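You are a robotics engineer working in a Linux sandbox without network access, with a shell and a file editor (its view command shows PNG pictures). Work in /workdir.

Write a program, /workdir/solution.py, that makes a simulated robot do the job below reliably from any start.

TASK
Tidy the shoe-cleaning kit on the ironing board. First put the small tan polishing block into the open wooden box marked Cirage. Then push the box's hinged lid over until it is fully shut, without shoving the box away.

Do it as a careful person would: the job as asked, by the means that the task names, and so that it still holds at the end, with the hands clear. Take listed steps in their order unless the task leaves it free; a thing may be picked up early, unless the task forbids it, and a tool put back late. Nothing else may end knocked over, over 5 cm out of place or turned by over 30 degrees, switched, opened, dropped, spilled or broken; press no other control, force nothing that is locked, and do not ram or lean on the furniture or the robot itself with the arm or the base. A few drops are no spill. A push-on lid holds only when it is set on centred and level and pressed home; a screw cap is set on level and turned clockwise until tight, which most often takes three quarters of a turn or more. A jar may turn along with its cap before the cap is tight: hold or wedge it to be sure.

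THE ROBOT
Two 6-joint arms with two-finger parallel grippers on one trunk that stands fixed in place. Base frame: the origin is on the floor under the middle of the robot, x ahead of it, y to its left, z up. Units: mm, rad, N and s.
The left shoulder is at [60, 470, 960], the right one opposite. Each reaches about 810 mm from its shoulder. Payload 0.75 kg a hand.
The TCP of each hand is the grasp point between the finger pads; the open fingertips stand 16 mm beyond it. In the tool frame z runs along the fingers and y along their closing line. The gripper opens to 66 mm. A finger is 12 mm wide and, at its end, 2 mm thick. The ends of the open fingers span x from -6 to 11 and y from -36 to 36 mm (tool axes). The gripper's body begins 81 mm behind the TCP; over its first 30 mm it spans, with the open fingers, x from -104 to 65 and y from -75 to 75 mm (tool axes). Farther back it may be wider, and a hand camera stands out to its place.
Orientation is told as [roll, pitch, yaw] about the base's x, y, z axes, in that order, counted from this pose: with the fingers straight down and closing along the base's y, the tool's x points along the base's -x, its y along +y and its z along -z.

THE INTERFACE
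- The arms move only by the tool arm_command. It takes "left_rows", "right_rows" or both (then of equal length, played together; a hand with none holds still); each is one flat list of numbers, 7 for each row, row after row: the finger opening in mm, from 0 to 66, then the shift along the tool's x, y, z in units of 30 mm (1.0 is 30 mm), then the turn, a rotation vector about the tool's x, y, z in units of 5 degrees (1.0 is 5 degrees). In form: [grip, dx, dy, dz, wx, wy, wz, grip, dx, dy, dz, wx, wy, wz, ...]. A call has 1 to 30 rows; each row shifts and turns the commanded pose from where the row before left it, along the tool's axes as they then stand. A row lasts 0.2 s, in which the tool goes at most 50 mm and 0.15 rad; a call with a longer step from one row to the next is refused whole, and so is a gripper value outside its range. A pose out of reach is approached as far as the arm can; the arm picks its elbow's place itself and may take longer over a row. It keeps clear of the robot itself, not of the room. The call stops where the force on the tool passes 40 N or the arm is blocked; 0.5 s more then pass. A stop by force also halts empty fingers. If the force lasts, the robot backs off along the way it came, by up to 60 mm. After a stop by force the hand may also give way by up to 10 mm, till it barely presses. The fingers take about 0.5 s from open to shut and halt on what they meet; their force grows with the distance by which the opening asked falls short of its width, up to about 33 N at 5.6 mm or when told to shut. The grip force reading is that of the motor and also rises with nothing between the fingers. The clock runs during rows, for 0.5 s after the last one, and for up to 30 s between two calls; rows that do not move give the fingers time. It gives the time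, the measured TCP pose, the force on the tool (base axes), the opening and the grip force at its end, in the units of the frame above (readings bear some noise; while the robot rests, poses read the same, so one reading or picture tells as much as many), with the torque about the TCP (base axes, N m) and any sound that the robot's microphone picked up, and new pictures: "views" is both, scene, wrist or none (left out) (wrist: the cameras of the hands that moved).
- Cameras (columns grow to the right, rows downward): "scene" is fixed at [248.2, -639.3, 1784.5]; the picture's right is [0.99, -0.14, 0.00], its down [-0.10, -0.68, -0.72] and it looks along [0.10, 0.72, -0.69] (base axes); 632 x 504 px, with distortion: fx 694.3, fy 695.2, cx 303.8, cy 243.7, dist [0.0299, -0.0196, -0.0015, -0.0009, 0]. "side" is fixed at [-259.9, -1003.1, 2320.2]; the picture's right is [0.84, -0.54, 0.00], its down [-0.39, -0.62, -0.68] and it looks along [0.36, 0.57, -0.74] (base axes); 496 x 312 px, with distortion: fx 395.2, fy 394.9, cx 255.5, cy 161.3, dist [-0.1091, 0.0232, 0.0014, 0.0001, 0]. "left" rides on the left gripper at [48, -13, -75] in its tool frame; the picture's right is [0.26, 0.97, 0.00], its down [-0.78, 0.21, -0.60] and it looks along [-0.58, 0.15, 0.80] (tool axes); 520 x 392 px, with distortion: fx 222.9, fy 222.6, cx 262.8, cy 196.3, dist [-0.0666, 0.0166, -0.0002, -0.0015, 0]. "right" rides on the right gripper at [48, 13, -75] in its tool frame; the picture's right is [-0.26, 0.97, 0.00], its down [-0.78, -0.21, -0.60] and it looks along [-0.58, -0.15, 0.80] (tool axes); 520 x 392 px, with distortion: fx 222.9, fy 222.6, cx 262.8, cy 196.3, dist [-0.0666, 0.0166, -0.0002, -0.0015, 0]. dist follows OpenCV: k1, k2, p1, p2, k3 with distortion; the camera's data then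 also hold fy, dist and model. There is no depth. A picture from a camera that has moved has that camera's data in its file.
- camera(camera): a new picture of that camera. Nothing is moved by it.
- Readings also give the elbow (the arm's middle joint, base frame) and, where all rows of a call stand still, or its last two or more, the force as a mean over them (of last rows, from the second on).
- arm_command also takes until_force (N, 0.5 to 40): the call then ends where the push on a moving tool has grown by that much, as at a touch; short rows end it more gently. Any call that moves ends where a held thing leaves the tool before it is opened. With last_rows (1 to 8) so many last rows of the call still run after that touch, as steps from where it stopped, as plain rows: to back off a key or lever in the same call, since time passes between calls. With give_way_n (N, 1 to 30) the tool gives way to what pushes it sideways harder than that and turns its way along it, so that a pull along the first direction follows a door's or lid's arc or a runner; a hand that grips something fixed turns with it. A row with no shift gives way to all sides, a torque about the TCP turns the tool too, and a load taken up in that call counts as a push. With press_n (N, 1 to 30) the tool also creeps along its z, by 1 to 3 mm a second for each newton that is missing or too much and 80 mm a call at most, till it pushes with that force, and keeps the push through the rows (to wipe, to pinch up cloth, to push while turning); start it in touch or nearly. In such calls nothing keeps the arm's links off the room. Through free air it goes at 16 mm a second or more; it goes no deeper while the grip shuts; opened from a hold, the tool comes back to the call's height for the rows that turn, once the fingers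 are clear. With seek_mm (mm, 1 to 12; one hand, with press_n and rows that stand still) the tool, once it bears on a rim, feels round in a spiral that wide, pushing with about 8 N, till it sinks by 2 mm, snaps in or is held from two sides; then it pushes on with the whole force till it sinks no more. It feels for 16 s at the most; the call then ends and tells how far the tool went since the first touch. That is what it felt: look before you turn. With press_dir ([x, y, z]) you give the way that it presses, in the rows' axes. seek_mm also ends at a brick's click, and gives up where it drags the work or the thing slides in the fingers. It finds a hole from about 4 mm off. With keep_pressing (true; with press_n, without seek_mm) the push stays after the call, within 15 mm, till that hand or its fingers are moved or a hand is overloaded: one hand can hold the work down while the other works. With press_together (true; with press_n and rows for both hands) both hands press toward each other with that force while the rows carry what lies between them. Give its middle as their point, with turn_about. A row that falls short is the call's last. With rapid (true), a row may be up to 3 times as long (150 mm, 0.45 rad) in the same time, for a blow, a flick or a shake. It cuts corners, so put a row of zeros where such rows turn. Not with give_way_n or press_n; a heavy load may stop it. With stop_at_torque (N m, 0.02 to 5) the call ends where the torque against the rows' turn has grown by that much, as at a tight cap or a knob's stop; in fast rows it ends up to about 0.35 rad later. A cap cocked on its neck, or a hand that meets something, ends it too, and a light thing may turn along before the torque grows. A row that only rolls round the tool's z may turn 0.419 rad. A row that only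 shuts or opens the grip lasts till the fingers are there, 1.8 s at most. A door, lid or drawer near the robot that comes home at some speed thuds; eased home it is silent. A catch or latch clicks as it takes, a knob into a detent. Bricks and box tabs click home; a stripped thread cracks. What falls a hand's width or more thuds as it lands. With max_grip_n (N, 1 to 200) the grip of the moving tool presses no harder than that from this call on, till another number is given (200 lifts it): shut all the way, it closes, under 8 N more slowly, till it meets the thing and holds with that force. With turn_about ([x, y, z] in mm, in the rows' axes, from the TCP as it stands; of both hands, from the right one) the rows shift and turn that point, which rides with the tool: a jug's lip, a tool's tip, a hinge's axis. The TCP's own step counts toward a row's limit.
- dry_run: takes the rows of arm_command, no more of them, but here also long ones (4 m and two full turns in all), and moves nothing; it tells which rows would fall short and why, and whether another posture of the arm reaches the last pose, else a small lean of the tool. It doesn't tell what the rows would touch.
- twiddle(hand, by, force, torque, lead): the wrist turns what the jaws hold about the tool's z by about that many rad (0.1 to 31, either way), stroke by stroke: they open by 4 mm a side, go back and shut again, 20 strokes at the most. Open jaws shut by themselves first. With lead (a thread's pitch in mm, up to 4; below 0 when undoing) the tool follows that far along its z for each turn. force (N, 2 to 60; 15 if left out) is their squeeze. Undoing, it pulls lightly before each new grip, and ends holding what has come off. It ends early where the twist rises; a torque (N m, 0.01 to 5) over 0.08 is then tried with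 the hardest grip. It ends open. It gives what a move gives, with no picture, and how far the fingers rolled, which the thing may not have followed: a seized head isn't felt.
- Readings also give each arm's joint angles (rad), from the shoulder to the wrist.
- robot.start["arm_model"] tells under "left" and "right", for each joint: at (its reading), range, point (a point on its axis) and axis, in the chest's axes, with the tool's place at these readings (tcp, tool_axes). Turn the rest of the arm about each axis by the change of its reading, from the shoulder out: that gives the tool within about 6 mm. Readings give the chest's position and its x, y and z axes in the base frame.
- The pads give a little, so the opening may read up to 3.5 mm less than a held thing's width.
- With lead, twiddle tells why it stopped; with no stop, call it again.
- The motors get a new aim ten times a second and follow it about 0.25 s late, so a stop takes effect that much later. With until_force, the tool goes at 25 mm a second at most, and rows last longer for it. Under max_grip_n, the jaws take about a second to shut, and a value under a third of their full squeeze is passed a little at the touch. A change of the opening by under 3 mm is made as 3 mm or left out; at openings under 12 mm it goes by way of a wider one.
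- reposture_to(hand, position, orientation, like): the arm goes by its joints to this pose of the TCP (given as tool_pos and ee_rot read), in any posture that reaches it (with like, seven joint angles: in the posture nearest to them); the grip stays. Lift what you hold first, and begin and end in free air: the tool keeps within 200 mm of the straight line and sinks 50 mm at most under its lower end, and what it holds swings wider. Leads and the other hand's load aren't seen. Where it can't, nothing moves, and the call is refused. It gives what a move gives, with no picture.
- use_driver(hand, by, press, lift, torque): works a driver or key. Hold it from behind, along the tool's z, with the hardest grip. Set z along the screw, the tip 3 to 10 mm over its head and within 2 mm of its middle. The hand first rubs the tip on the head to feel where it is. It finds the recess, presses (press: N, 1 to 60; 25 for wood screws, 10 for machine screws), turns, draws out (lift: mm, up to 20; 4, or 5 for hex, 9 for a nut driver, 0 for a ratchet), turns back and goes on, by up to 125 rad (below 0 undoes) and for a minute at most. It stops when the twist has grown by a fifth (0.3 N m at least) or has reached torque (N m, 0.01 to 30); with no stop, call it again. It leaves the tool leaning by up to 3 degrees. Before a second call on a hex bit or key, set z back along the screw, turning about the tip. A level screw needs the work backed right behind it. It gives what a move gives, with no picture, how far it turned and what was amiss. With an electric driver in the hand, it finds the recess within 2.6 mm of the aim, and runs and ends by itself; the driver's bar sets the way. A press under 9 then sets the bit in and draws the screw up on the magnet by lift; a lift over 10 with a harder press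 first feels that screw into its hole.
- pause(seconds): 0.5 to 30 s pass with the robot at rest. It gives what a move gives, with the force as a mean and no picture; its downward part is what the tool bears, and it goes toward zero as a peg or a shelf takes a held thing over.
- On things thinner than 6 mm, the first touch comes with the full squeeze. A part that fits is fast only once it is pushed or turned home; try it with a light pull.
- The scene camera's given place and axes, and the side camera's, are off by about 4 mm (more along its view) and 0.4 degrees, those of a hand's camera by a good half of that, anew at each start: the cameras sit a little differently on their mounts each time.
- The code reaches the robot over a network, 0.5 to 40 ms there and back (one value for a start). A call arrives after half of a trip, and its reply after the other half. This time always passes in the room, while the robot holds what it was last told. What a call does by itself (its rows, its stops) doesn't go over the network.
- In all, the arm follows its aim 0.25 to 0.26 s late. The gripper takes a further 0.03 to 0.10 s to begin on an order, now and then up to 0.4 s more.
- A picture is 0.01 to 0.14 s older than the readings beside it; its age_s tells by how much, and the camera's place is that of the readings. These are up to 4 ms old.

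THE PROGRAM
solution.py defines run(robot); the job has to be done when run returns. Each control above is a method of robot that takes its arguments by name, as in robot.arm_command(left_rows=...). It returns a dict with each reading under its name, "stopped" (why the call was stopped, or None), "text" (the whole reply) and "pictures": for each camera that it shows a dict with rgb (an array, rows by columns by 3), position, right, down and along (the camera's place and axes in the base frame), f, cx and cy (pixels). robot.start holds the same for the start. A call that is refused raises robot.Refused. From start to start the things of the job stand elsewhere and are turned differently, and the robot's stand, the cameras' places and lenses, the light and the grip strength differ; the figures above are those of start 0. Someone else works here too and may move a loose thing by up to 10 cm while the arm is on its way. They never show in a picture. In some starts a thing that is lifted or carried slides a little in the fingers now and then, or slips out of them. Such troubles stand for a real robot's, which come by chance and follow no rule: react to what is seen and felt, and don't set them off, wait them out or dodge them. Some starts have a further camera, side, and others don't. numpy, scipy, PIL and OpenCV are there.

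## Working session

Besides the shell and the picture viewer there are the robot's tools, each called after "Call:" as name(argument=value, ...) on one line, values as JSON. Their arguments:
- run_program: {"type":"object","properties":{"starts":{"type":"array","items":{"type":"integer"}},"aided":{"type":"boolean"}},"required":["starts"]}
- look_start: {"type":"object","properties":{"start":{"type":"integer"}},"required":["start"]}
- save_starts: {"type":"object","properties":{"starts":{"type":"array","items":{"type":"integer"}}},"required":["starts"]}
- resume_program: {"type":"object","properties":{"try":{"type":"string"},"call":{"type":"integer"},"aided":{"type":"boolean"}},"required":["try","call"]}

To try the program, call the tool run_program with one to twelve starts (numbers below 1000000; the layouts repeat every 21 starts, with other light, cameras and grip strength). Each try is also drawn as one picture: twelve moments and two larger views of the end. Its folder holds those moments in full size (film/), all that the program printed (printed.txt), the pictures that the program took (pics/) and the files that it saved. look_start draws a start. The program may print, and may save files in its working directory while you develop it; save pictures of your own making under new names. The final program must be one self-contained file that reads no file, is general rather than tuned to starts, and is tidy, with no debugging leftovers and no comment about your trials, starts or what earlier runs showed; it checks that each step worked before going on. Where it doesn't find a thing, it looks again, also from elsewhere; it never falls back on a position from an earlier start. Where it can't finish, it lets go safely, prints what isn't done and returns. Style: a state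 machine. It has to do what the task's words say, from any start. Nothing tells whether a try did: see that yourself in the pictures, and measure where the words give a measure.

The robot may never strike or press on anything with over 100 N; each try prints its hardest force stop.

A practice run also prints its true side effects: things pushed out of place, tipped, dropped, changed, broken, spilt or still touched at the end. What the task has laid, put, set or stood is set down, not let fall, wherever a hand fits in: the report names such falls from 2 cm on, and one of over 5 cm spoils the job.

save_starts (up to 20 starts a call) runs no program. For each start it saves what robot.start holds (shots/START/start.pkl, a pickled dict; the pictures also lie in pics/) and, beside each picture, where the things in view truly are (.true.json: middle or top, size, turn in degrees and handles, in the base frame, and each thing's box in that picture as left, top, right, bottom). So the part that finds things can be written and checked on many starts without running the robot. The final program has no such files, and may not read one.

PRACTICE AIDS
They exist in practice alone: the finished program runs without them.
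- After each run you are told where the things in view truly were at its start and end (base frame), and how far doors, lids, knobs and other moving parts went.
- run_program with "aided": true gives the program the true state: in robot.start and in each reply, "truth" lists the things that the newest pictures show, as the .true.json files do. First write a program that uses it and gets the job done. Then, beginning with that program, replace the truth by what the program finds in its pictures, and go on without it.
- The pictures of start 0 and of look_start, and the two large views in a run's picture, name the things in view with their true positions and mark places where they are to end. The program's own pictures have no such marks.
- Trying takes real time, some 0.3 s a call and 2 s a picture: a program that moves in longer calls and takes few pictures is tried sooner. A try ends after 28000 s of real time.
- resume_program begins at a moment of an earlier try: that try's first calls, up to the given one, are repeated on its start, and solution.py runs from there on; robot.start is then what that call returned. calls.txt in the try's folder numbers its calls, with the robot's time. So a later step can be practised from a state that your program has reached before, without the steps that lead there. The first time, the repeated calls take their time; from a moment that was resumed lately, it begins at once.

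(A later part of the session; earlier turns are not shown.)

```bash
cd /workdir/dev; cat src/c_find.py src/d_kin.py src/g_arm.py
```

```text
# ---------------------------------------------------------------------------- finding the things

BEVEL = 0.6             # rounded edges make the box look this much smaller
BOX_LOOK = Body("tan", [BOX_BODY], 6, [part.grown(-BEVEL) for part in BOX_WALLS + [BOX_FLOOR]],
                BOX_BODY.grown(-BEVEL).edges() + Cuboid(BOX_INSIDE.pose, BOX_INSIDE.half + BEVEL * np.array([1, 1, -1])).edges())
LID_LOOK = Body("tan", [LID, LID_TAB], 6)
BLOCK_LOOK = Body("tan", [Cuboid.between((-39, -24.5, -7), (39, 24.5, 13))], 4)
FELT_UP_LOOK = Body("beige", [Cuboid.between((-39, -24.5, -16), (39, 24.5, 13))], 4)
BOARD_LOOK = Body("pale", [BOARD], 12, edges=[
    (np.array([-190.0, -650, z]), np.array([-190.0, -50, z])) for z in (0, -30)] + [
    (np.array([-145.0, 0, z]), np.array([145.0, 0, z])) for z in (0, -30)])
CABINET_LOOK = Body("green", [Cuboid.between((CABINET_FRONT, -900, CABINET_LOW), (300, CABINET_END, 560))], 12, edges=[
    (np.array([CABINET_FRONT, CABINET_END, CABINET_LOW]), np.array(end, float))
    for end in ((CABINET_FRONT, -800, CABINET_LOW), (CABINET_FRONT, CABINET_END, 540), (280, CABINET_END, CABINET_LOW))])


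def room_parts(room):
    return [(BOARD_LOOK, standing(room)), (CABINET_LOOK, standing(room))]


def box_parts(box, lid):
    return [(BOX_LOOK, standing(box)), (LID_LOOK, standing(box) @ lid_frame(lid))]


def block_parts(pose):
    return [(FELT_UP_LOOK if pose[2, 2] < -0.5 else BLOCK_LOOK, pose)]


def evidence(picture, colour, others=()):
    """For each pixel: above zero where it has the colour, below where not, zero where nothing is known."""
    return (2 * picture.layers[colour] - 1) * picture.seen * (1 - picture.silhouette(others, picture.pose()))


def probe(pictures, colour, points, poses, others=()):
    """For each pose, the sum of the evidence at these points."""
    total = np.zeros(len(poses))
    for picture in pictures:
        layer = cv2.GaussianBlur(evidence(picture, colour, others), (0, 0), 2)
        for first in range(0, len(poses), 10000):
            pixels = picture.project(apply(poses[first:first + 10000], points), picture.pose())
            total[first:first + 10000] += picture.read(layer, pixels).sum(axis=1)
    return total


def coverage(pictures, candidates, others):
    """For each list of parts, the area of their colour less the other area within their silhouettes, in square mm."""
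    total = np.zeros(len(candidates))
    for picture in pictures:
        pose, layer = picture.pose(), evidence(picture, candidates[0][0][0].colour, others)
        for index, parts in enumerate(candidates):
            depth = max(np.linalg.norm(parts[0][1][:3, 3] - pose[:3, 3]), 60)
            total[index] += layer[picture.silhouette(parts, pose) > 0].sum() * depth ** 2 / picture.focal.prod()
    return total


def distinct(places, scores, count, gap, turned):
    """The best places that differ from each other by a gap or a turn."""
    kept = []
    for place in places[np.argsort(-scores)]:
        if all(np.linalg.norm(place[:2] - other[:2]) > gap or np.cos(place[2] - other[2]) < np.cos(turned)
               for other in kept):
            kept.append(place)
            if len(kept) == count:
                break
    return kept


def find_room(pictures):
    """Searches for the board's near edge and end, and the cabinet's lower edge, end and knobs; then fits them."""
    lengthwise, crosswise = np.arange(-600, -30, 45), np.arange(-160, 0, 25)
    below, beside = np.arange(-600, 140, 60), np.arange(CABINET_LOW + 20, 560, 25)
    probes = [("pale", 1, np.vstack([grid([-172], lengthwise, [0]), grid(crosswise, [-20, -60], [0])])),
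              ("pale", -1, np.vstack([grid([-225], lengthwise, [-15]), grid(crosswise, [45, 85], [-10])])),
              ("green", 1, np.vstack([grid([CABINET_FRONT], below, [CABINET_LOW + 25]),
                                      grid([CABINET_FRONT], [CABINET_END - 25], beside)])),
              ("green", -1, np.vstack([grid([CABINET_FRONT], below, [CABINET_LOW - 20]),
                                       grid([CABINET_FRONT], [CABINET_END + 25], beside)])),
              ("tan", 2, KNOBS)]

    def best_of(places, count):
        poses = standing(places)
        scores = sum(weight * probe(pictures, colour, points, poses) for colour, weight, points in probes)
        return distinct(places, scores, count, 50, rad(4))

    coarse = best_of(grid(np.arange(150, 750, 20), np.arange(-500, 650, 25), rad(np.arange(-90, 91, 4))), 12)
    around = grid(np.arange(-18, 19, 6), np.arange(-24, 25, 6), rad(np.arange(-3, 3.1, 1)))
    place, = best_of(np.vstack([place + around for place in coarse]), 1)
    return fit(pictures, room_parts, place, (6, 6, 0.02), rounds=(8, 6, 5, 4, 3))


def board_places(room, inset, step, degrees):
    """Places all over the board, in the base frame."""
    places = grid(np.arange(inset - 190, 191 - inset, step), np.arange(-inset, -750, -step), rad(np.arange(0, 360, degrees)))
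    return np.c_[apply(standing(room), places * (1, 1, 0))[:, :2], places[:, 2]]


def fit_box(pictures, place, lid, spread, others):
    return fit(pictures, lambda values: box_parts(values[:3], values[3]), np.r_[place, lid], spread, others)


def find_box(pictures, places, lid, others):
    """Searches these places for the box with its lid at about this angle."""
    points = np.vstack([grid((-75, 0, 75), (-48, 48), (15, 88)),
                        apply(lid_frame(lid), grid((-75, 0, 75), (-108, -60), [4]))])
    places = places[np.argsort(-probe(pictures, "tan", points, standing(places), others))[:600]]
    scores = coverage(pictures, [box_parts(place, lid) for place in places], others)
    return max((fit_box(pictures, place, lid, (15, 15, 0.2, 0.05), others)
                for place in distinct(places, scores, 5, 30, rad(25))), key=Fit.score)


def slid(pose, values):
    """The pose after a shift and a turn (x, y, yaw) on the level."""
    return nudged(pose, np.r_[values[:2], 0, 0, 0, values[2]])


def lying_block(place, posture):
    """The block's pose on the board; posture turns it onto one of its faces."""
    return standing(place) @ frame(posture, (0, 0, np.abs(posture[2]) @ BLOCK_HALF))


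def find_block(pictures, room, others, posture):
    """Searches the board for the block in this posture; others are the parts that may hide it."""
    def parts_at(place):
        return block_parts(lying_block(place, posture))

    (look, lying), = parts_at(np.zeros(3))
    points = apply(lying, grid((-30, 0, 30), (-16, 16), [4])) - (0, 0, BOARD_TOP)
    places = board_places(room, 5, 8, 15)
    places = places[np.argsort(-probe(pictures, look.colour, points, standing(places), others))[:400]]
    scores = coverage(pictures, [parts_at(place) for place in places], others)
    fits = [fit(pictures, parts_at, place, (10, 10, 0.3), others, FROM_NEAR)
            for place in distinct(places, scores, 5, 25, rad(25))]
    return max(fits, key=Fit.score)


def flat_blocks(reach_x, reach_y, level):
    """Poses, in the box's frame, of the block lying flat at this level."""
    places = grid(np.arange(-reach_x, reach_x + 1, 3), np.arange(-reach_y, reach_y + 1, 3), rad(np.arange(0, 180, 6)))
    return frame(turn(places[:, 2:] * Z), places * (X + Y) + (level + BLOCK_HALF[2]) * Z)


def top_clarity(picture, blocks, seen):
    """For each pose of the block, how clearly (up to 1) its top stands out as tan, or against tan as brighter."""
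    def outline(grown):
        x, y, z = BLOCK_HALF + (grown, grown, -2)
        points = np.vstack([grid(np.linspace(-30, 30, 7), (-y, y), [z]), grid((-x, x), np.linspace(-16, 16, 5), [z])])
        pixels = picture.project(apply(blocks, points), picture.pose())
        return [picture.read(layer, pixels) for layer in (picture.layers["light"], picture.layers["tan"], seen)]

    (light, tan, clear), (outer_light, outer_tan, outer_clear) = outline(-6), outline(3)
    steps = np.maximum(np.tanh((light - outer_light) / 0.25), np.where(outer_tan < 0.5, tan - outer_tan, -1))
    return np.mean(steps * (np.minimum(clear, outer_clear) > 0.99), axis=1)


def block_shows_in_box(picture, box, lid):
    """How clearly (up to 1) the block shows on the box's floor."""
    blocks = flat_blocks(58, 28, BOX_WALL)
    blocks = blocks[np.all(BOX_INSIDE.beyond(apply(blocks, grid((-36, 36), (-21, 21), [0])))[1] < 0, axis=(1, 2))]
    pose, rim = picture.pose(), Cuboid(shifted(z=BOX_HEIGHT), BOX_INSIDE.half * (X + Y))
    opening = picture.silhouette([(Body("tan", [rim.grown(0.1)], 6), standing(box))], pose)
    seen = picture.seen * opening * (1 - picture.silhouette(box_parts(box, lid)[1:], pose))
    return top_clarity(picture, standing(box) @ blocks, seen).max()


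def find_block_on_rim(pictures, box):
    """The pose of the block if two pictures show it lying on the box's rim, else None."""
    blocks = flat_blocks(93, 63, BOX_HEIGHT)
    x, y = blocks[:, :2, 3].T
    blocks = standing(box) @ blocks[(y < 35) & ((np.abs(x) > 50) | (y < -25))]
    clarity = np.sort([top_clarity(picture, blocks, picture.seen) for picture in pictures], axis=0)[-2:].mean(axis=0)
    return blocks[clarity.argmax()] if clarity.max() > 0.65 else None


# ---------------------------------------------------------------------------- the arm's model

FINGER_TIP = 16.0       # how far the fingertips stand beyond the TCP
GRIP_OPEN, GRIP_RELEASE, GRIP_SHUT = 66.0, 62.0, 0.0
FINGER_SPHERES = 30     # so many of the hand's spheres make up its fingers
BLOCK_SPHERES = np.array([(x, y, z, 7) for x in np.linspace(-33, 33, 5) for y in (-18, 0, 18) for z in (-9, 9)
                          if abs(x) > 30 or y], float)


def hand_spheres(opening, camera_y):
    """Spheres (x, y, z, radius) that fill the gripper, in the tool frame; the fingers' come first."""
    finger = [(1, 1, 13, 3)] + [(x * side + 1, y, z, r) for side in (-1, 1) for x, y, z, r in (
        (3.5, 1, 13.5, 2.5), (5, 3, 5, 4), (7, 6, -5, 5), (9, 9, -17, 7), (12, 13, -31, 10),
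        (14, 15, -46, 11), (9, 16, -62, 11))]
    spheres = [(x, side * (y + opening / 2), z, r) for x, y, z, r in finger for side in (-1, 1)]
    spheres += [(x, y, -83, 12) for x in (-11, 9) for y in np.linspace(-54, 54, 7)]
    spheres += [(x, y, z, 7) for x in (-15, -2, 11) for y in (-70, 70) for z in (-78, -92)]
    spheres += [(-2, y, -98, 13) for y in (-50, 50)]
    spheres += [(x, y, -92, 11) for x in (-26, 21) for y in (-30, -10, 10, 30)]
    spheres += [(-18, 0, -110, 23), (2, 0, -112, 21), (-52, 0, -121, 15)]
    spheres += [(x, y, z, 17) for x, z in ((-99, -111), (-78, -120)) for y in (-9, 9)]
    spheres += [(54, camera_y, -80, 12), (38, camera_y, -82, 6)]
    return np.array(spheres, float)


class ArmModel:
    """Kinematics of one arm and the spheres that stand for its links."""

    def __init__(self, start, side):
        model = start["arm_model"][side]
        self.joints = [i for i, axis in enumerate(model["axis"]) if np.any(axis)]
        chest = frame(np.array(start["chest axes"]).T, start["chest position"])
        self.rest = np.array(model["at"])[self.joints]
        self.limits = np.array(model["range"])[self.joints] + (0.13, -0.13)
        self.points = apply(chest, np.array(model["point"])[self.joints])
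        self.axes = unit(np.array(model["axis"])[self.joints] @ chest[:3, :3].T)
        self.rest_tool = chest @ frame(Rotation.from_matrix(np.array(model["tool_axes"]).T).as_matrix(), model["tcp"])
        self.crosses = np.array([np.cross(np.eye(3), axis) for axis in self.axes])
        self.shoulder, elbow, wrist = self.points[[1, 2, 4]]
        self.upper, self.fore = np.linalg.norm(elbow - self.shoulder), np.linalg.norm(wrist - elbow)
        self.hand_length = np.linalg.norm(self.rest_tool[:3, 3] - wrist)
        self.camera = apply(inverse(self.rest_tool), [start["pictures"][side]["position"]])[0]
        self.link_spheres = self._link_spheres()

    def _link_spheres(self):
        """(link, centre at rest, radius) for the upper arm, the forearm and the wrist."""
        shoulder, elbow, wrist = self.points[[1, 2, 4]]
        back, along = unit(elbow - wrist), self.rest_tool[:3, 2]
        outward = unit(-back + along * (back @ along))
        spheres = [(1, shoulder + part * (elbow - shoulder), 45) for part in (0.3, 0.55, 0.8)]
        for side in (-1, 1):
            spheres += [(2, wrist + reach * back + side * wide * self.axes[2], radius) for reach, wide, radius in (
                (110, 8, 20), (140, 8, 17), (170, 8, 17), (200, 8, 17), (230, 16, 22), (265, 32, 26), (300, 32, 30))]
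            spheres += [(3, wrist + reach * back + side * 19 * self.axes[4], 23) for reach in (3, 28, 53, 78)]
            spheres += [(4, wrist + reach * along + side * 20 * self.axes[4], 18) for reach in (28, 54)]
        spheres += [(4, wrist + 50 * along + 18 * outward, 24)]
        return spheres

    def body(self, opening, held=None):
        """(links, centres at rest, radii) of the spheres of the hand, the arm and the block, if held at this pose."""
        def on_hand(spheres, pose):
            return [(5, centre, radius) for centre, radius in zip(apply(pose, spheres[:, :3]), spheres[:, 3])]

        spheres = on_hand(hand_spheres(opening, self.camera[1]), self.rest_tool) + self.link_spheres
        if held is not None:
            spheres += on_hand(BLOCK_SPHERES, self.rest_tool @ held)
        return tuple(map(np.array, zip(*spheres)))

    def spheres(self, q, opening):
        """Rows of (x, y, z, radius) for all spheres in one posture."""
        links, centres, radii = self.body(opening)
        return np.c_[apply(self.links(q)[0, links], centres[:, None])[:, 0], radii]

    def links(self, q):
        """How each link has moved from its rest pose: n x 6 x 4 x 4 for n postures."""
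        change = (np.atleast_2d(q) - self.rest)[..., None, None]
        turns = np.eye(3) + np.sin(change) * self.crosses + (1 - np.cos(change)) * (self.crosses @ self.crosses)
        moves = frame(turns, self.points - (turns @ self.points[..., None])[..., 0])
        for joint in range(1, 6):
            moves[:, joint] = moves[:, joint - 1] @ moves[:, joint]
        return moves

    def tool(self, q):
        poses = self.links(q)[:, 5] @ self.rest_tool
        return poses if np.ndim(q) == 2 else poses[0]

    def hinges(self, links):
        """Each joint's axis and a point on it."""
        turns = links[..., :3, :3]
        return (turns @ self.axes[..., None])[..., 0], (turns @ self.points[..., None])[..., 0] + links[..., :3, 3]

    def solve(self, poses):
        """Postures (elbow up, wrist bent as at rest) for tool poses, and how far each is out of range."""
        def angle_about(axis, start, end):
            dot = lambda a, b: np.sum(a * b, axis=-1)
            return np.arctan2(dot(axis, np.cross(start, end)), dot(start, end) - dot(axis, start) * dot(axis, end))

        def align(joint, at_rest, wanted):
            moved = self.links(q)[:, joint, :3, :3]
            q[:, joint] += angle_about(moved @ self.axes[joint], moved @ at_rest, wanted)

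        q = np.tile(self.rest, (len(poses), 1))
        wrist = poses[:, :3, 3] - self.hand_length * poses[:, :3, 2] - self.shoulder
        span = np.linalg.norm(wrist, axis=1, keepdims=True)
        cosine = (span ** 2 + self.upper ** 2 - self.fore ** 2) / (2 * span * self.upper)
        line = wrist / span
        elbow = self.upper * (np.clip(cosine, -1, 1) * line
                              + np.sqrt(np.clip(1 - cosine ** 2, 0, 1)) * unit((0, 0, 1) - line * line[:, 2:]))
        align(0, self.points[4] - self.shoulder, wrist)
        align(1, self.points[2] - self.shoulder, elbow)
        align(2, self.points[4] - self.points[2], wrist - elbow)
        align(3, self.rest_tool[:3, 2], poses[:, :3, 2])
        align(4, self.rest_tool[:3, 2], poses[:, :3, 2])
        align(5, self.rest_tool[:3, 0], poses[:, :3, 0])
        q[:, [3, 5]] = (q[:, [3, 5]] + np.pi) % (2 * np.pi) - np.pi
        low, high = self.bounds()
        return q, np.abs(q - np.clip(q, low, high)).sum(axis=1) + 10 * np.maximum(cosine[:, 0] - 1, 0)

    def bounds(self):
        """Joint ranges that keep the elbow and the wrist bent, away from their singular postures."""
        low, high = self.limits.T.copy()
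        low[2] = max(low[2], 0.45)
        low[4] = 0.3
        low[3], high[3] = -2.2, 2.2
        return low, high


# ---------------------------------------------------------------------------- moving an arm

JOINT_DOUBT = np.array([12, 12, 12, 45, 35, 50]) / 1000     # how far a joint may truly be from its reading
JOINT_DRIFT = np.array([6, 6, 9, 13, 13, 13]) / 1000        # how much of that may change over a long move

# A joint sags under its load and trails its command by its friction: rad, and rad per mm that the arm reaches out.
SAG, SAG_BY_REACH = np.array([0, 9.5, 0, 0, 0, 0]) / 1e3, np.array([0, -56, 0, 0, 0, 0]) / 1e6
FRICTION, FRICTION_BY_REACH = np.array([0.3, 6.5, 6.5, 2.8, 3.5, 3]) / 1e3, np.array([4.5, 26, 0, 0, 0, 0]) / 1e6


class Upset(Exception):
    """Something is not as planned."""


class Arm:
    """Moves one arm along paths of true postures; its camera's error is how far the joints are from their readings."""

    def __init__(self, robot, side):
        self.robot, self.side = robot, side
        self.model, self.camera = ArmModel(robot.start, side), Camera(JOINT_DOUBT)
        self._read(robot.start)
        self.aim, self.sag, self.grip = self.reading, SAG, GRIP_OPEN
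        self.surveyed = False

    def _read(self, reply):
        self.reading = np.array(reply[f"{self.side}_joint angles"])[self.model.joints]
        self.opening = reply[f"{self.side}_grip_width"]

    def posture(self):
        return self.reading + self.camera.error

    def pose(self):
        return self.model.tool(self.posture())

    def spheres(self):
        return self.model.spheres(self.posture(), self.opening)

    def steps(self, path):
        """How far the hand moves (mm, its turning counted in) and turns (rad) in each step of a path."""
        poses = self.model.tool(path)
        moves = inverse(poses[:-1]) @ poses[1:]
        turns = np.linalg.norm(turn_vector(moves[:, :3, :3]), axis=1)
        return np.linalg.norm(moves[:, :3, 3], axis=1) + 60 * turns, turns

    def distance(self, goal):
        return self.steps(np.array([self.posture(), goal]))[0][0]

    def set_grip(self, opening):
        self.grip = opening
        self._command(np.tile([opening, 0, 0, 0, 0, 0, 0], (4, 1)))

    def follow(self, path, paces, tolerance):
        """Goes along a finely divided path at these mm per row, then makes up for what it falls short."""
        self.camera.add_doubt(JOINT_DRIFT * np.clip(travel(path).sum() / 300, 0.25, 1))
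        self._play(path, paces)
        for _ in range(2):
            if tolerance < self.distance(path[-1]) < 25:
                self._play(np.linspace(self.posture(), path[-1], 8), 6)
        if self.distance(path[-1]) > 12 + tolerance:
            raise Upset("the arm falls short of its aim")

    def _play(self, path, paces):
        """Leads each joint by its sag and its friction, and learns from where it comes to rest."""
        readings = self.reading + path - path[0]
        reach = np.linalg.norm(self.model.tool(readings)[:, :2, 3] - self.model.shoulder[:2], axis=1, keepdims=True)
        sag, friction = self.sag + SAG_BY_REACH * reach, FRICTION + FRICTION_BY_REACH * reach
        headings = [np.clip((self.aim - self.reading - sag[0]) / friction[0], -1, 1)]
        for step in np.diff(path, axis=0):
            headings.append(np.clip(headings[-1] + step / 0.002, -1, 1))
        aims = np.vstack([self.aim, (readings + sag + friction * headings)[1:]])
        lengths, turns = self.steps(aims)
        clock = np.r_[0, np.cumsum(np.maximum(lengths / paces, turns / 0.11) + 1e-6)]
        ticks = np.linspace(0, clock[-1], int(clock[-1]) + 2)
        poses = self.model.tool(np.array([np.interp(ticks, clock, joint) for joint in aims.T]).T)
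        moves = inverse(poses[:-1]) @ poses[1:]
        rows = np.c_[np.full(len(moves), self.grip), moves[:, :3, 3] / 30, turn_vector(moves[:, :3, :3]) / rad(5)]
        self._command(np.vstack([rows, [self.grip, 0, 0, 0, 0, 0, 0]]))
        self.aim = aims[-1]
        self.sag = np.clip(self.sag + np.clip(0.6 * (readings[-1] - self.reading), -0.008, 0.008), SAG - 0.03, SAG + 0.03)

    def _command(self, rows):
        for first in range(0, len(rows), 30):
            reply = self.robot.arm_command(**{f"{self.side}_rows": np.float64(rows[first:first + 30]).ravel().tolist()})
            self._read(reply)
            if reply["stopped"]:
                self.aim, self.sag = self.reading, SAG
                raise Upset(f"the arm stopped: {reply['stopped']}")
```

```bash
cd /workdir/dev; cat src/h_watch.py src/i_job.py
```

```text
# ---------------------------------------------------------------------------- keeping watch

FIXED_DOUBT = np.array([2.5, 2.5, 2.5, 0.003, 0.003, 0.003])    # how far a fixed camera may be from its given pose
WHOLE_BLOCK = Body("tan", [Cuboid(frame(), BLOCK_HALF + 2)], 8)
CONVINCING, SURE = 0.55, 0.75                                   # shares of an outline that find their edge
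LID_ANGLES = rad(np.arange(0, 101, 25))
FLAT = np.eye(3)
TUMBLED = turn(rad([(90, 0, 0), (180, 0, 0), (0, 90, 0)]))      # on its side, on its back, on end


def moved_by(pose, other):
    change = difference(pose, other)
    return np.linalg.norm(change[:3]) + 90 * np.linalg.norm(change[3:])


def better(found, other):
    """The other fit only if it is clearly better than the one found."""
    return other if other.score() > found.score() + 0.05 * found.length.sum() else found


class Watch:
    """Keeps the scene, and what is known of the cameras' errors, up to date."""

    def __init__(self, robot, arms):
        self.robot, self.arms, self.scene = robot, {arm.side: arm for arm in arms}, Scene()
        self.cameras = {name: Camera(FIXED_DOUBT) for name in robot.start["pictures"] if name not in self.arms}
        self.first_pictures = [self._picture(name, data) for name, data in robot.start["pictures"].items()]
        self.pictures = [picture for picture in self.first_pictures if picture.camera in self.cameras.values()]
        self.sees_box = False

    def _picture(self, name, data):
        given = given_pose(data)
        if name in self.cameras:
            self.cameras[name].add_doubt(0.1 * FIXED_DOUBT)
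            spheres = np.vstack([arm.spheres() for arm in self.arms.values()]) + (0, 0, 0, 12)
            return Picture(data, self.cameras[name], lambda error: nudged(given, error), spheres)
        arm = self.arms[name]
        reading, mount = arm.reading, inverse(arm.model.tool(arm.reading)) @ given
        return Picture(data, arm.camera, lambda error: arm.model.tool(reading + error) @ mount,
                       arm.spheres()[:FINGER_SPHERES] + (0, 0, 0, 3))

    def first_look(self):
        self.scene.room = find_room(self.first_pictures).values
        self._follow_box(self.pictures, False)
        self.seek_block()

    def check_room(self):
        self.scene.room = find_room(self.first_pictures + self.pictures).values

    def look(self, arm, doubt_lid=False):
        """Follows the things with the arm's camera and the fixed ones."""
        scene = self.scene
        self.pictures = pictures = [self._picture(name, self.robot.camera(camera=name)["pictures"][name])
                                    for name in [arm.side, *self.cameras]]
        if scene.held is not None:
            self._follow_held(pictures[0], arm.pose())
            pictures = [picture.without([(WHOLE_BLOCK, arm.pose() @ scene.held)]) for picture in pictures]
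        self._follow_box(pictures, doubt_lid)
        if scene.block is not None:
            self._follow_block(pictures)

    def seek_block(self):
        """Searches the newest pictures for the block on the board; once lifted, it may have tumbled or be on the rim."""
        scene, found = self.scene, []
        for posture in [FLAT, *TUMBLED] if scene.lifted else [FLAT]:
            best = find_block(self.pictures, scene.room, self._screens(), posture)
            flat = posture is FLAT
            if best.agreement() >= SURE and (best.length.sum() > 12 if flat else best.length[0] > 30):
                found.append((best.score() * (1.2 if flat else 1), lying_block(best.values, posture)))
                self.block_fit = best
        if found:
            scene.block = max(found, key=lambda pair: pair[0])[1]
        elif scene.lifted and self.sees_box:
            scene.block = find_block_on_rim(self.pictures, scene.box)

    def check_inside(self):
        """Notes whether the hand camera shows the block in the box."""
        self.scene.stowed = block_shows_in_box(self.pictures[0], self.scene.box, self.scene.lid) > 0.7

    def _screens(self, box=True, block=True):
        """The parts that may hide others."""
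        scene = self.scene
        parts = [(CABINET_LOOK, standing(scene.room))]
        if box and scene.box is not None:
            parts += box_parts(scene.box, scene.lid)
        if block and scene.block is not None:
            parts += block_parts(scene.block)
        return parts

    def _follow_box(self, pictures, doubt_lid):
        """Fits the box where it was; if that fails, with the lid at other angles, nearby, then all over the board."""
        scene, others = self.scene, self._screens(box=False)
        everywhere = board_places(scene.room, 40, 14, 10)
        if scene.box is None:
            best = find_box(pictures, everywhere, scene.lid, others)
        else:
            best = fit_box(pictures, scene.box, scene.lid, (4, 4, 0.02, 0.04), others)
            if doubt_lid or best.least_agreement() < SURE:
                swung = [fit_box(pictures, scene.box, lid, (4, 4, 0.02, 0.2), others) for lid in LID_ANGLES]
                best = better(best, max(swung, key=Fit.score))
            if best.least_agreement() < SURE:
                nearby = scene.box + grid(*[np.arange(-120, 121, 10)] * 2, rad(np.arange(-40, 41, 8)))
                best = better(best, find_box(pictures, nearby, scene.lid, others))
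            if best.agreement() < CONVINCING:
                best = better(best, find_box(pictures, everywhere, scene.lid, others))
        self.box_fit = best
        self.sees_box = best.agreement() >= CONVINCING
        if self.sees_box:
            best.teach_cameras()
            scene.box, scene.lid = best.values[:3], best.values[3]

    def _follow_block(self, pictures):
        scene, block = self.scene, self.scene.block
        best = fit(pictures, lambda values: block_parts(slid(block, values)), np.zeros(3), (5, 5, 0.08),
                   self._screens(block=False))
        self.block_fit = best
        if best.least_agreement() < CONVINCING:
            scene.block = None
        elif best.length.sum() > 8:
            best.teach_cameras()
            scene.block = slid(block, best.values)

    def _follow_held(self, picture, tool):
        """Follows the block as it slides between the fingers."""
        held = self.scene.held
        best = fit([picture.fixed()], lambda shift: block_parts(tool @ shifted(*shift) @ held), np.zeros(3), (5, 1, 5),
                   self._screens(), FROM_FAR[4:])
        self.block_fit = best
        if best.agreement() >= CONVINCING and best.length.sum() > 30:
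            self.scene.held = shifted(*best.values) @ held


# ---------------------------------------------------------------------------- the job

LID_SHUT, LID_WIDE = rad(3.5), rad(80)
EASY, FEASIBLE = 35, 150            # costs of a choice: no need to seek a better one; the most that is carried out
MOST_VISITS = 14                    # of any one state
RIM = grid((-BOX_HALF_X, BOX_HALF_X), (-BOX_HALF_Y, BOX_HALF_Y), [BOX_HEIGHT + 10])
FLOOR = grid((-50, 0, 50), (-30, 30), [40])
PATCH = grid((-50, 50), (-50, 50), [35])


class Job:
    """The state machine: each state is a method that returns the next one, or raises Upset."""

    def __init__(self, robot):
        self.robot, self.rng = robot, np.random.default_rng(0)
        self.arms = [Arm(robot, side) for side in ("left", "right")]
        self.watch = Watch(robot, self.arms)
        self.scene = self.watch.scene
        self.arm = self.grasp = self.laying = self.push = None
        self.last_seen = None       # where the block was when it was last in sight or in the hand
        self.taken_from = None      # where it lay when it was gripped
        self.viewpoints = []        # from where the present search has looked

    def run(self):
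        state, visits = self.find_things, Counter()
        while state:
            print("STATE", state.__name__)
            visits[state] += 1
            if visits[state] > MOST_VISITS * (3 if state in (self.take_stock, self.decide) else 1):
                state = self.give_up
            try:
                state = state()
            except (Upset, self.robot.Refused) as upset:
                print(f"{state.__name__}: {upset}")
                state = self.take_stock

    # ---- states: finding out what is to be done

    def find_things(self):
        self.watch.first_look()
        return self.decide

    def take_stock(self):
        scene, arm = self.scene, self.arm
        if scene.held is not None and not self.holds_block():
            scene.held = None
        if arm:
            self.watch.look(arm, doubt_lid=scene.stowed)
        if scene.block_is_lost():
            self.watch.seek_block()
        return self.back_off if arm and scene.held is None and arm.grip != GRIP_OPEN else self.decide

    def back_off(self):
        """Takes the empty hand clear of everything before it opens."""
        self.view(self.last_seen + PATCH - 16 * Z)
        self.arm.set_grip(GRIP_OPEN)
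        return self.take_stock

    def decide(self):
        scene = self.scene
        if not self.watch.sees_box or scene.block_is_lost():
            return self.look_around
        self.viewpoints = []
        if scene.stowed:
            return self.plan_push if scene.lid > LID_SHUT else self.check_lid
        if scene.lid < LID_WIDE:
            return self.give_up
        return self.plan_grasp if scene.held is None else self.carry_block

    def look_around(self):
        """Looks from a new side: where the block was last, into the box, then along the board."""
        scene, places, inside = self.scene, [], None
        if self.watch.sees_box and self.last_seen is not None:
            inside = apply(standing(scene.box), FLOOR) if scene.lifted else None
            around = self.last_seen * (X + Y) + BOARD_TOP * Z + PATCH
            places = [inside, inside, around] if self.over_box(self.last_seen) else [around, inside, around]
        places += [apply(standing(scene.room) @ shifted(y=y), 2 * PATCH) for y in (-130, -330, -130, -330, -530)]
        places = [place for place in places if place is not None]
        if len(self.viewpoints) >= len(places):
            return self.give_up
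        targets = places[len(self.viewpoints)]
        self.use(self.arm or min(self.arms, key=lambda arm: np.linalg.norm(arm.model.shoulder - targets[0])))
        self.view(targets, remember=True)
        if targets is inside:
            self.watch.check_inside()
        return self.take_stock

    def survey(self):
        """A first close look, which tells where this hand truly is."""
        scene = self.scene
        targets = apply(standing(scene.box), RIM)
        if scene.block is None:
            self.view(targets, wary=6)
        else:
            self.view(np.vstack([targets, scene.block[:3, 3] + 0.6 * PATCH]), self.grasp_posture(60), wary=6)
        self.watch.check_room()
        self.arm.surveyed = True
        return self.decide

    # ---- states: the block

    def plan_grasp(self):
        self.grasp = self.choose_with_best_arm(lambda arm: choose_grasp(arm.model, self.scene, self.rng))
        return self.reach_block if self.arm.surveyed else self.survey

    def reach_block(self):
        self.travel(lambda: self.grasp_posture(48), wary=3, tolerance=8)
        return self.take_block

    def take_block(self):
        scene, arm = self.scene, self.arm
        self.travel(lambda: self.grasp_posture(0), tolerance=4)
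        self.taken_from = self.last_seen = scene.block[:3, 3]
        scene.held, scene.block, scene.lifted = centred(inverse(arm.pose()) @ scene.block), None, True
        arm.set_grip(GRIP_SHUT)
        if not self.holds_block():
            arm.set_grip(GRIP_OPEN)
            raise Upset("the fingers missed the block")
        self.rise(30)
        return self.carry_block

    def carry_block(self):
        if self.block_is_sliding_out():
            return self.put_back
        self.laying = choose_laying(self.arm.model, self.scene, self.rng)
        print("laying", self.laying.cost, self.laying.sample)
        if self.laying.cost > FEASIBLE:
            return self.put_back
        self.travel(lambda: self.laying_now().high, wary=2, tolerance=6)
        return self.lower_block

    def lower_block(self):
        self.travel(lambda: self.laying_now().low, stride=40, tolerance=4.5)
        return self.release_block

    def release_block(self):
        self.scene.held = None
        self.arm.set_grip(GRIP_RELEASE)
        self.travel(lambda: self.laying.high, tolerance=10)
        self.arm.set_grip(GRIP_OPEN)
        return self.look_around

    def put_back(self):
        """Sets the block down on the board, to take it anew."""
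        self.set_down()
        return self.take_stock

    # ---- states: the lid

    def plan_push(self):
        self.push = self.choose_with_best_arm(lambda arm: choose_push(arm.model, self.scene, arm.posture(), self.rng))
        return self.reach_lid if self.arm.surveyed else self.survey

    def reach_lid(self):
        self.travel(lambda: self.push_now().path[0], wary=2, tolerance=5)
        return self.push_lid

    def push_lid(self):
        path = np.vstack([self.arm.posture(), self.push.path[1:]])
        self.arm.follow(resampled(path, 100), 10, 10)
        return self.take_stock

    def check_lid(self):
        """Takes the hand clear, to a place from where it sees the whole lid."""
        self.view(apply(standing(self.scene.box), RIM))
        self.watch.look(self.arm, doubt_lid=True)
        return self.finish if self.watch.sees_box and self.scene.lid <= LID_SHUT else self.decide

    # ---- states: the end

    def finish(self):
        print("The block is in the box and the lid is shut.")

    def give_up(self):
        scene = self.scene
        for last_step in (self.set_down, self.park):
            for _ in range(3):
                try:
                    last_step()
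                    break
                except (Upset, self.robot.Refused) as upset:
                    print(f"give_up: {upset}")
        print("Not done:", "shutting the lid." if scene.stowed else "putting the block into the box and then shutting the lid.")

    # ---- choices

    def choose_with_best_arm(self, choose):
        """Makes the choice for the arm at work, and for the other one too unless it is easy; takes the better arm."""
        choices = []
        for arm in sorted(self.arms, key=lambda arm: arm is not self.arm):
            if np.linalg.norm(self.scene.box[:2] - arm.model.shoulder[:2]) < 800:
                self.scene.idle = self.space_of_other(arm)
                choices.append((choose(arm), arm))
                if arm is self.arm and choices[-1][0].cost < EASY:
                    break
        if not choices:
            raise Upset("the box is out of reach")
        choice, arm = min(choices, key=lambda pair: pair[0].cost + 15 * (pair[1] is not self.arm))
        print("grasp", arm.side, [round(c[0].cost) for c in choices], choice[0] if isinstance(choice, Push) else "")
        self.use(arm)
        if arm.surveyed and choice.cost > FEASIBLE:
            raise Upset("there is no room for the hand")
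        return choice

    def space_of_other(self, arm):
        """The box around the other arm's hand and forearm while it rests."""
        other, = (one.model for one in self.arms if one is not arm)
        centres, radii = np.split(other.spheres(other.rest, GRIP_OPEN), [3], axis=1)
        high = centres[:, 2] > other.rest_tool[2, 3] - 30
        return Cuboid.between((centres - radii)[high].min(axis=0), (centres + radii)[high].max(axis=0))

    def grasp_posture(self, short):
        return self.arm.model.solve((self.scene.block @ inverse(self.grasp.held) @ shifted(z=-short))[None])[0][0]

    def laying_now(self):
        if self.block_is_sliding_out():
            raise Upset("the block is sliding out of the fingers")
        self.laying = choose_laying(self.arm.model, self.scene, self.rng, self.laying)
        if self.laying.cost > FEASIBLE:
            raise Upset("the block no longer goes in this way")
        return self.laying

    def push_now(self):
        self.push = choose_push(self.arm.model, self.scene, self.arm.posture(), self.rng, self.push)
        if self.push.cost > FEASIBLE:
            raise Upset("the lid can no longer be pushed this way")
        return self.push

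    # ---- checks

    def holds_block(self):
        width = 2 * np.abs(squared(self.scene.held[:3, :3])[1]) @ BLOCK_HALF
        return width - 6 < self.arm.opening < width + 4

    def block_is_sliding_out(self):
        """Whether only the last centimetre of the fingers still holds it, while it is not yet over the box."""
        beyond = Cuboid(self.scene.held, BLOCK_HALF).distances((FINGER_TIP - 10) * Z[None])[0]
        return beyond > 0 and not self.over_box(self.last_seen)

    def over_box(self, point):
        return np.all(BOX_BODY.at(standing(self.scene.box)).beyond(point[None])[1][0, :2] < 0)

    def look(self):
        """Looks, and tells if the block is lost or a thing has been moved."""
        scene, before = self.scene, copy.copy(self.scene)
        if scene.held is not None or scene.block is not None:
            self.last_seen = (scene.block if scene.held is None else self.arm.pose() @ scene.held)[:3, 3]
        if scene.held is not None and not self.holds_block():
            raise Upset("the block has left the fingers")
        saw_box = self.watch.sees_box
        self.watch.look(self.arm)
        if saw_box and not (self.watch.sees_box and moved_by(standing(scene.box), standing(before.box)) < 20):
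            raise Upset("the box is not where it was")
        if before.block is not None and (scene.block is None or moved_by(scene.block, before.block) > 25):
            raise Upset("the block is not where it was")

    # ---- moves

    def use(self, arm):
        if self.arm not in (None, arm):
            self.scene.idle = self.space_of_other(self.arm)
            self.park()
        self.arm, self.scene.idle = arm, self.space_of_other(arm)

    def park(self):
        if self.arm:
            self.travel(lambda: self.arm.model.rest, wary=3, tolerance=30)

    def rise(self, by):
        above = self.arm.model.solve((shifted(z=by) @ self.arm.pose())[None])[0][0]
        self.travel(lambda: above, tolerance=10)

    def set_down(self):
        scene, arm = self.scene, self.arm
        if scene.held is None:
            return
        goal, cost = choose_setting_down(arm.model, scene, self.taken_from, self.rng)
        if cost > FEASIBLE:
            raise Upset("there is no room to set the block down")
        self.travel(lambda: goal, tolerance=4)
        scene.held = None
        arm.set_grip(GRIP_OPEN)
        self.rise(45)

    def view(self, targets, near=None, wary=4, remember=False):
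        scene, arm = self.scene, self.arm
        space = Space(arm.model, scene.obstacles(wary), GRIP_OPEN, scene.held)
        screens = [] if scene.box is None else box_parts(scene.box, scene.lid)
        goal, _ = choose_view(space, targets, screens, arm.posture() if near is None else near, self.viewpoints, self.rng)
        if remember:
            self.viewpoints.append(apply(arm.model.tool(goal), [arm.model.camera])[0])
        self.travel(lambda: goal, wary, tolerance=25)

    def route(self, obstacles, goal, hint):
        """A finely divided path, within the strictest fences that leave room for one."""
        arm = self.arm
        for fences in self.scene.fence_sets() + [[]]:
            space = Space(arm.model, obstacles + fences, arm.opening, self.scene.held)
            path = space.route(arm.posture(), goal, self.rng, hint, 0.85 if fences else 0.55)
            if path is not None:
                return resampled(path, 4 + int(travel(path).sum() / 3))
        raise Upset("there is no clear way")

    def travel(self, goal_now, wary=1.0, stride=80, tolerance=5):
        """Goes leg by leg to goal_now(), which is asked anew after the look that follows each leg."""
        scene, arm, rest, arrivals = self.scene, self.arm, None, 0
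        for _ in range(20):
            goal = goal_now()
            if arm.distance(goal) < tolerance * (1 + 0.5 * max(arrivals - 1, 0)):
                return
            solid = Space(arm.model, scene.box_parts(), arm.opening, scene.held)
            hollow = solid.clearance(np.array([arm.posture(), goal])).min() < 0
            space = Space(arm.model, scene.obstacles(wary, hollow), arm.opening, scene.held)
            path = self.route(space.obstacles, goal, rest)
            nearness = Space(arm.model, scene.loose_things(), arm.opening, scene.held).clearance(path[1:])
            legs = np.cumsum(arm.steps(path)[0] / np.maximum(1.5 * nearness, stride))
            count = 1 + np.searchsorted(legs, legs[-1] / np.ceil(legs[-1] / 1.2) - 1e-6)
            paces = np.clip(0.8 * space.clearance(path[1:count + 1]), 8, 34 if scene.held is None else 24)
            arm.follow(path[:count + 1], paces, max(0.7 * tolerance, 0.2 * nearness[count - 1]))
            arrivals, rest = (arrivals + 1, None) if count == len(legs) else (arrivals, path[count:])
            self.look()
        raise Upset("the hand does not get there")


def centred(held):
    """The block's pose in the hand once the jaws have squared it up between them."""
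    across = held[:3, :3] @ squared(held[:3, :3])[1]
    return frame(turn(np.cross(across, Y)) @ held[:3, :3], held[:3, 3] * (X + Z))


def run(robot):
    Job(robot).run()
```

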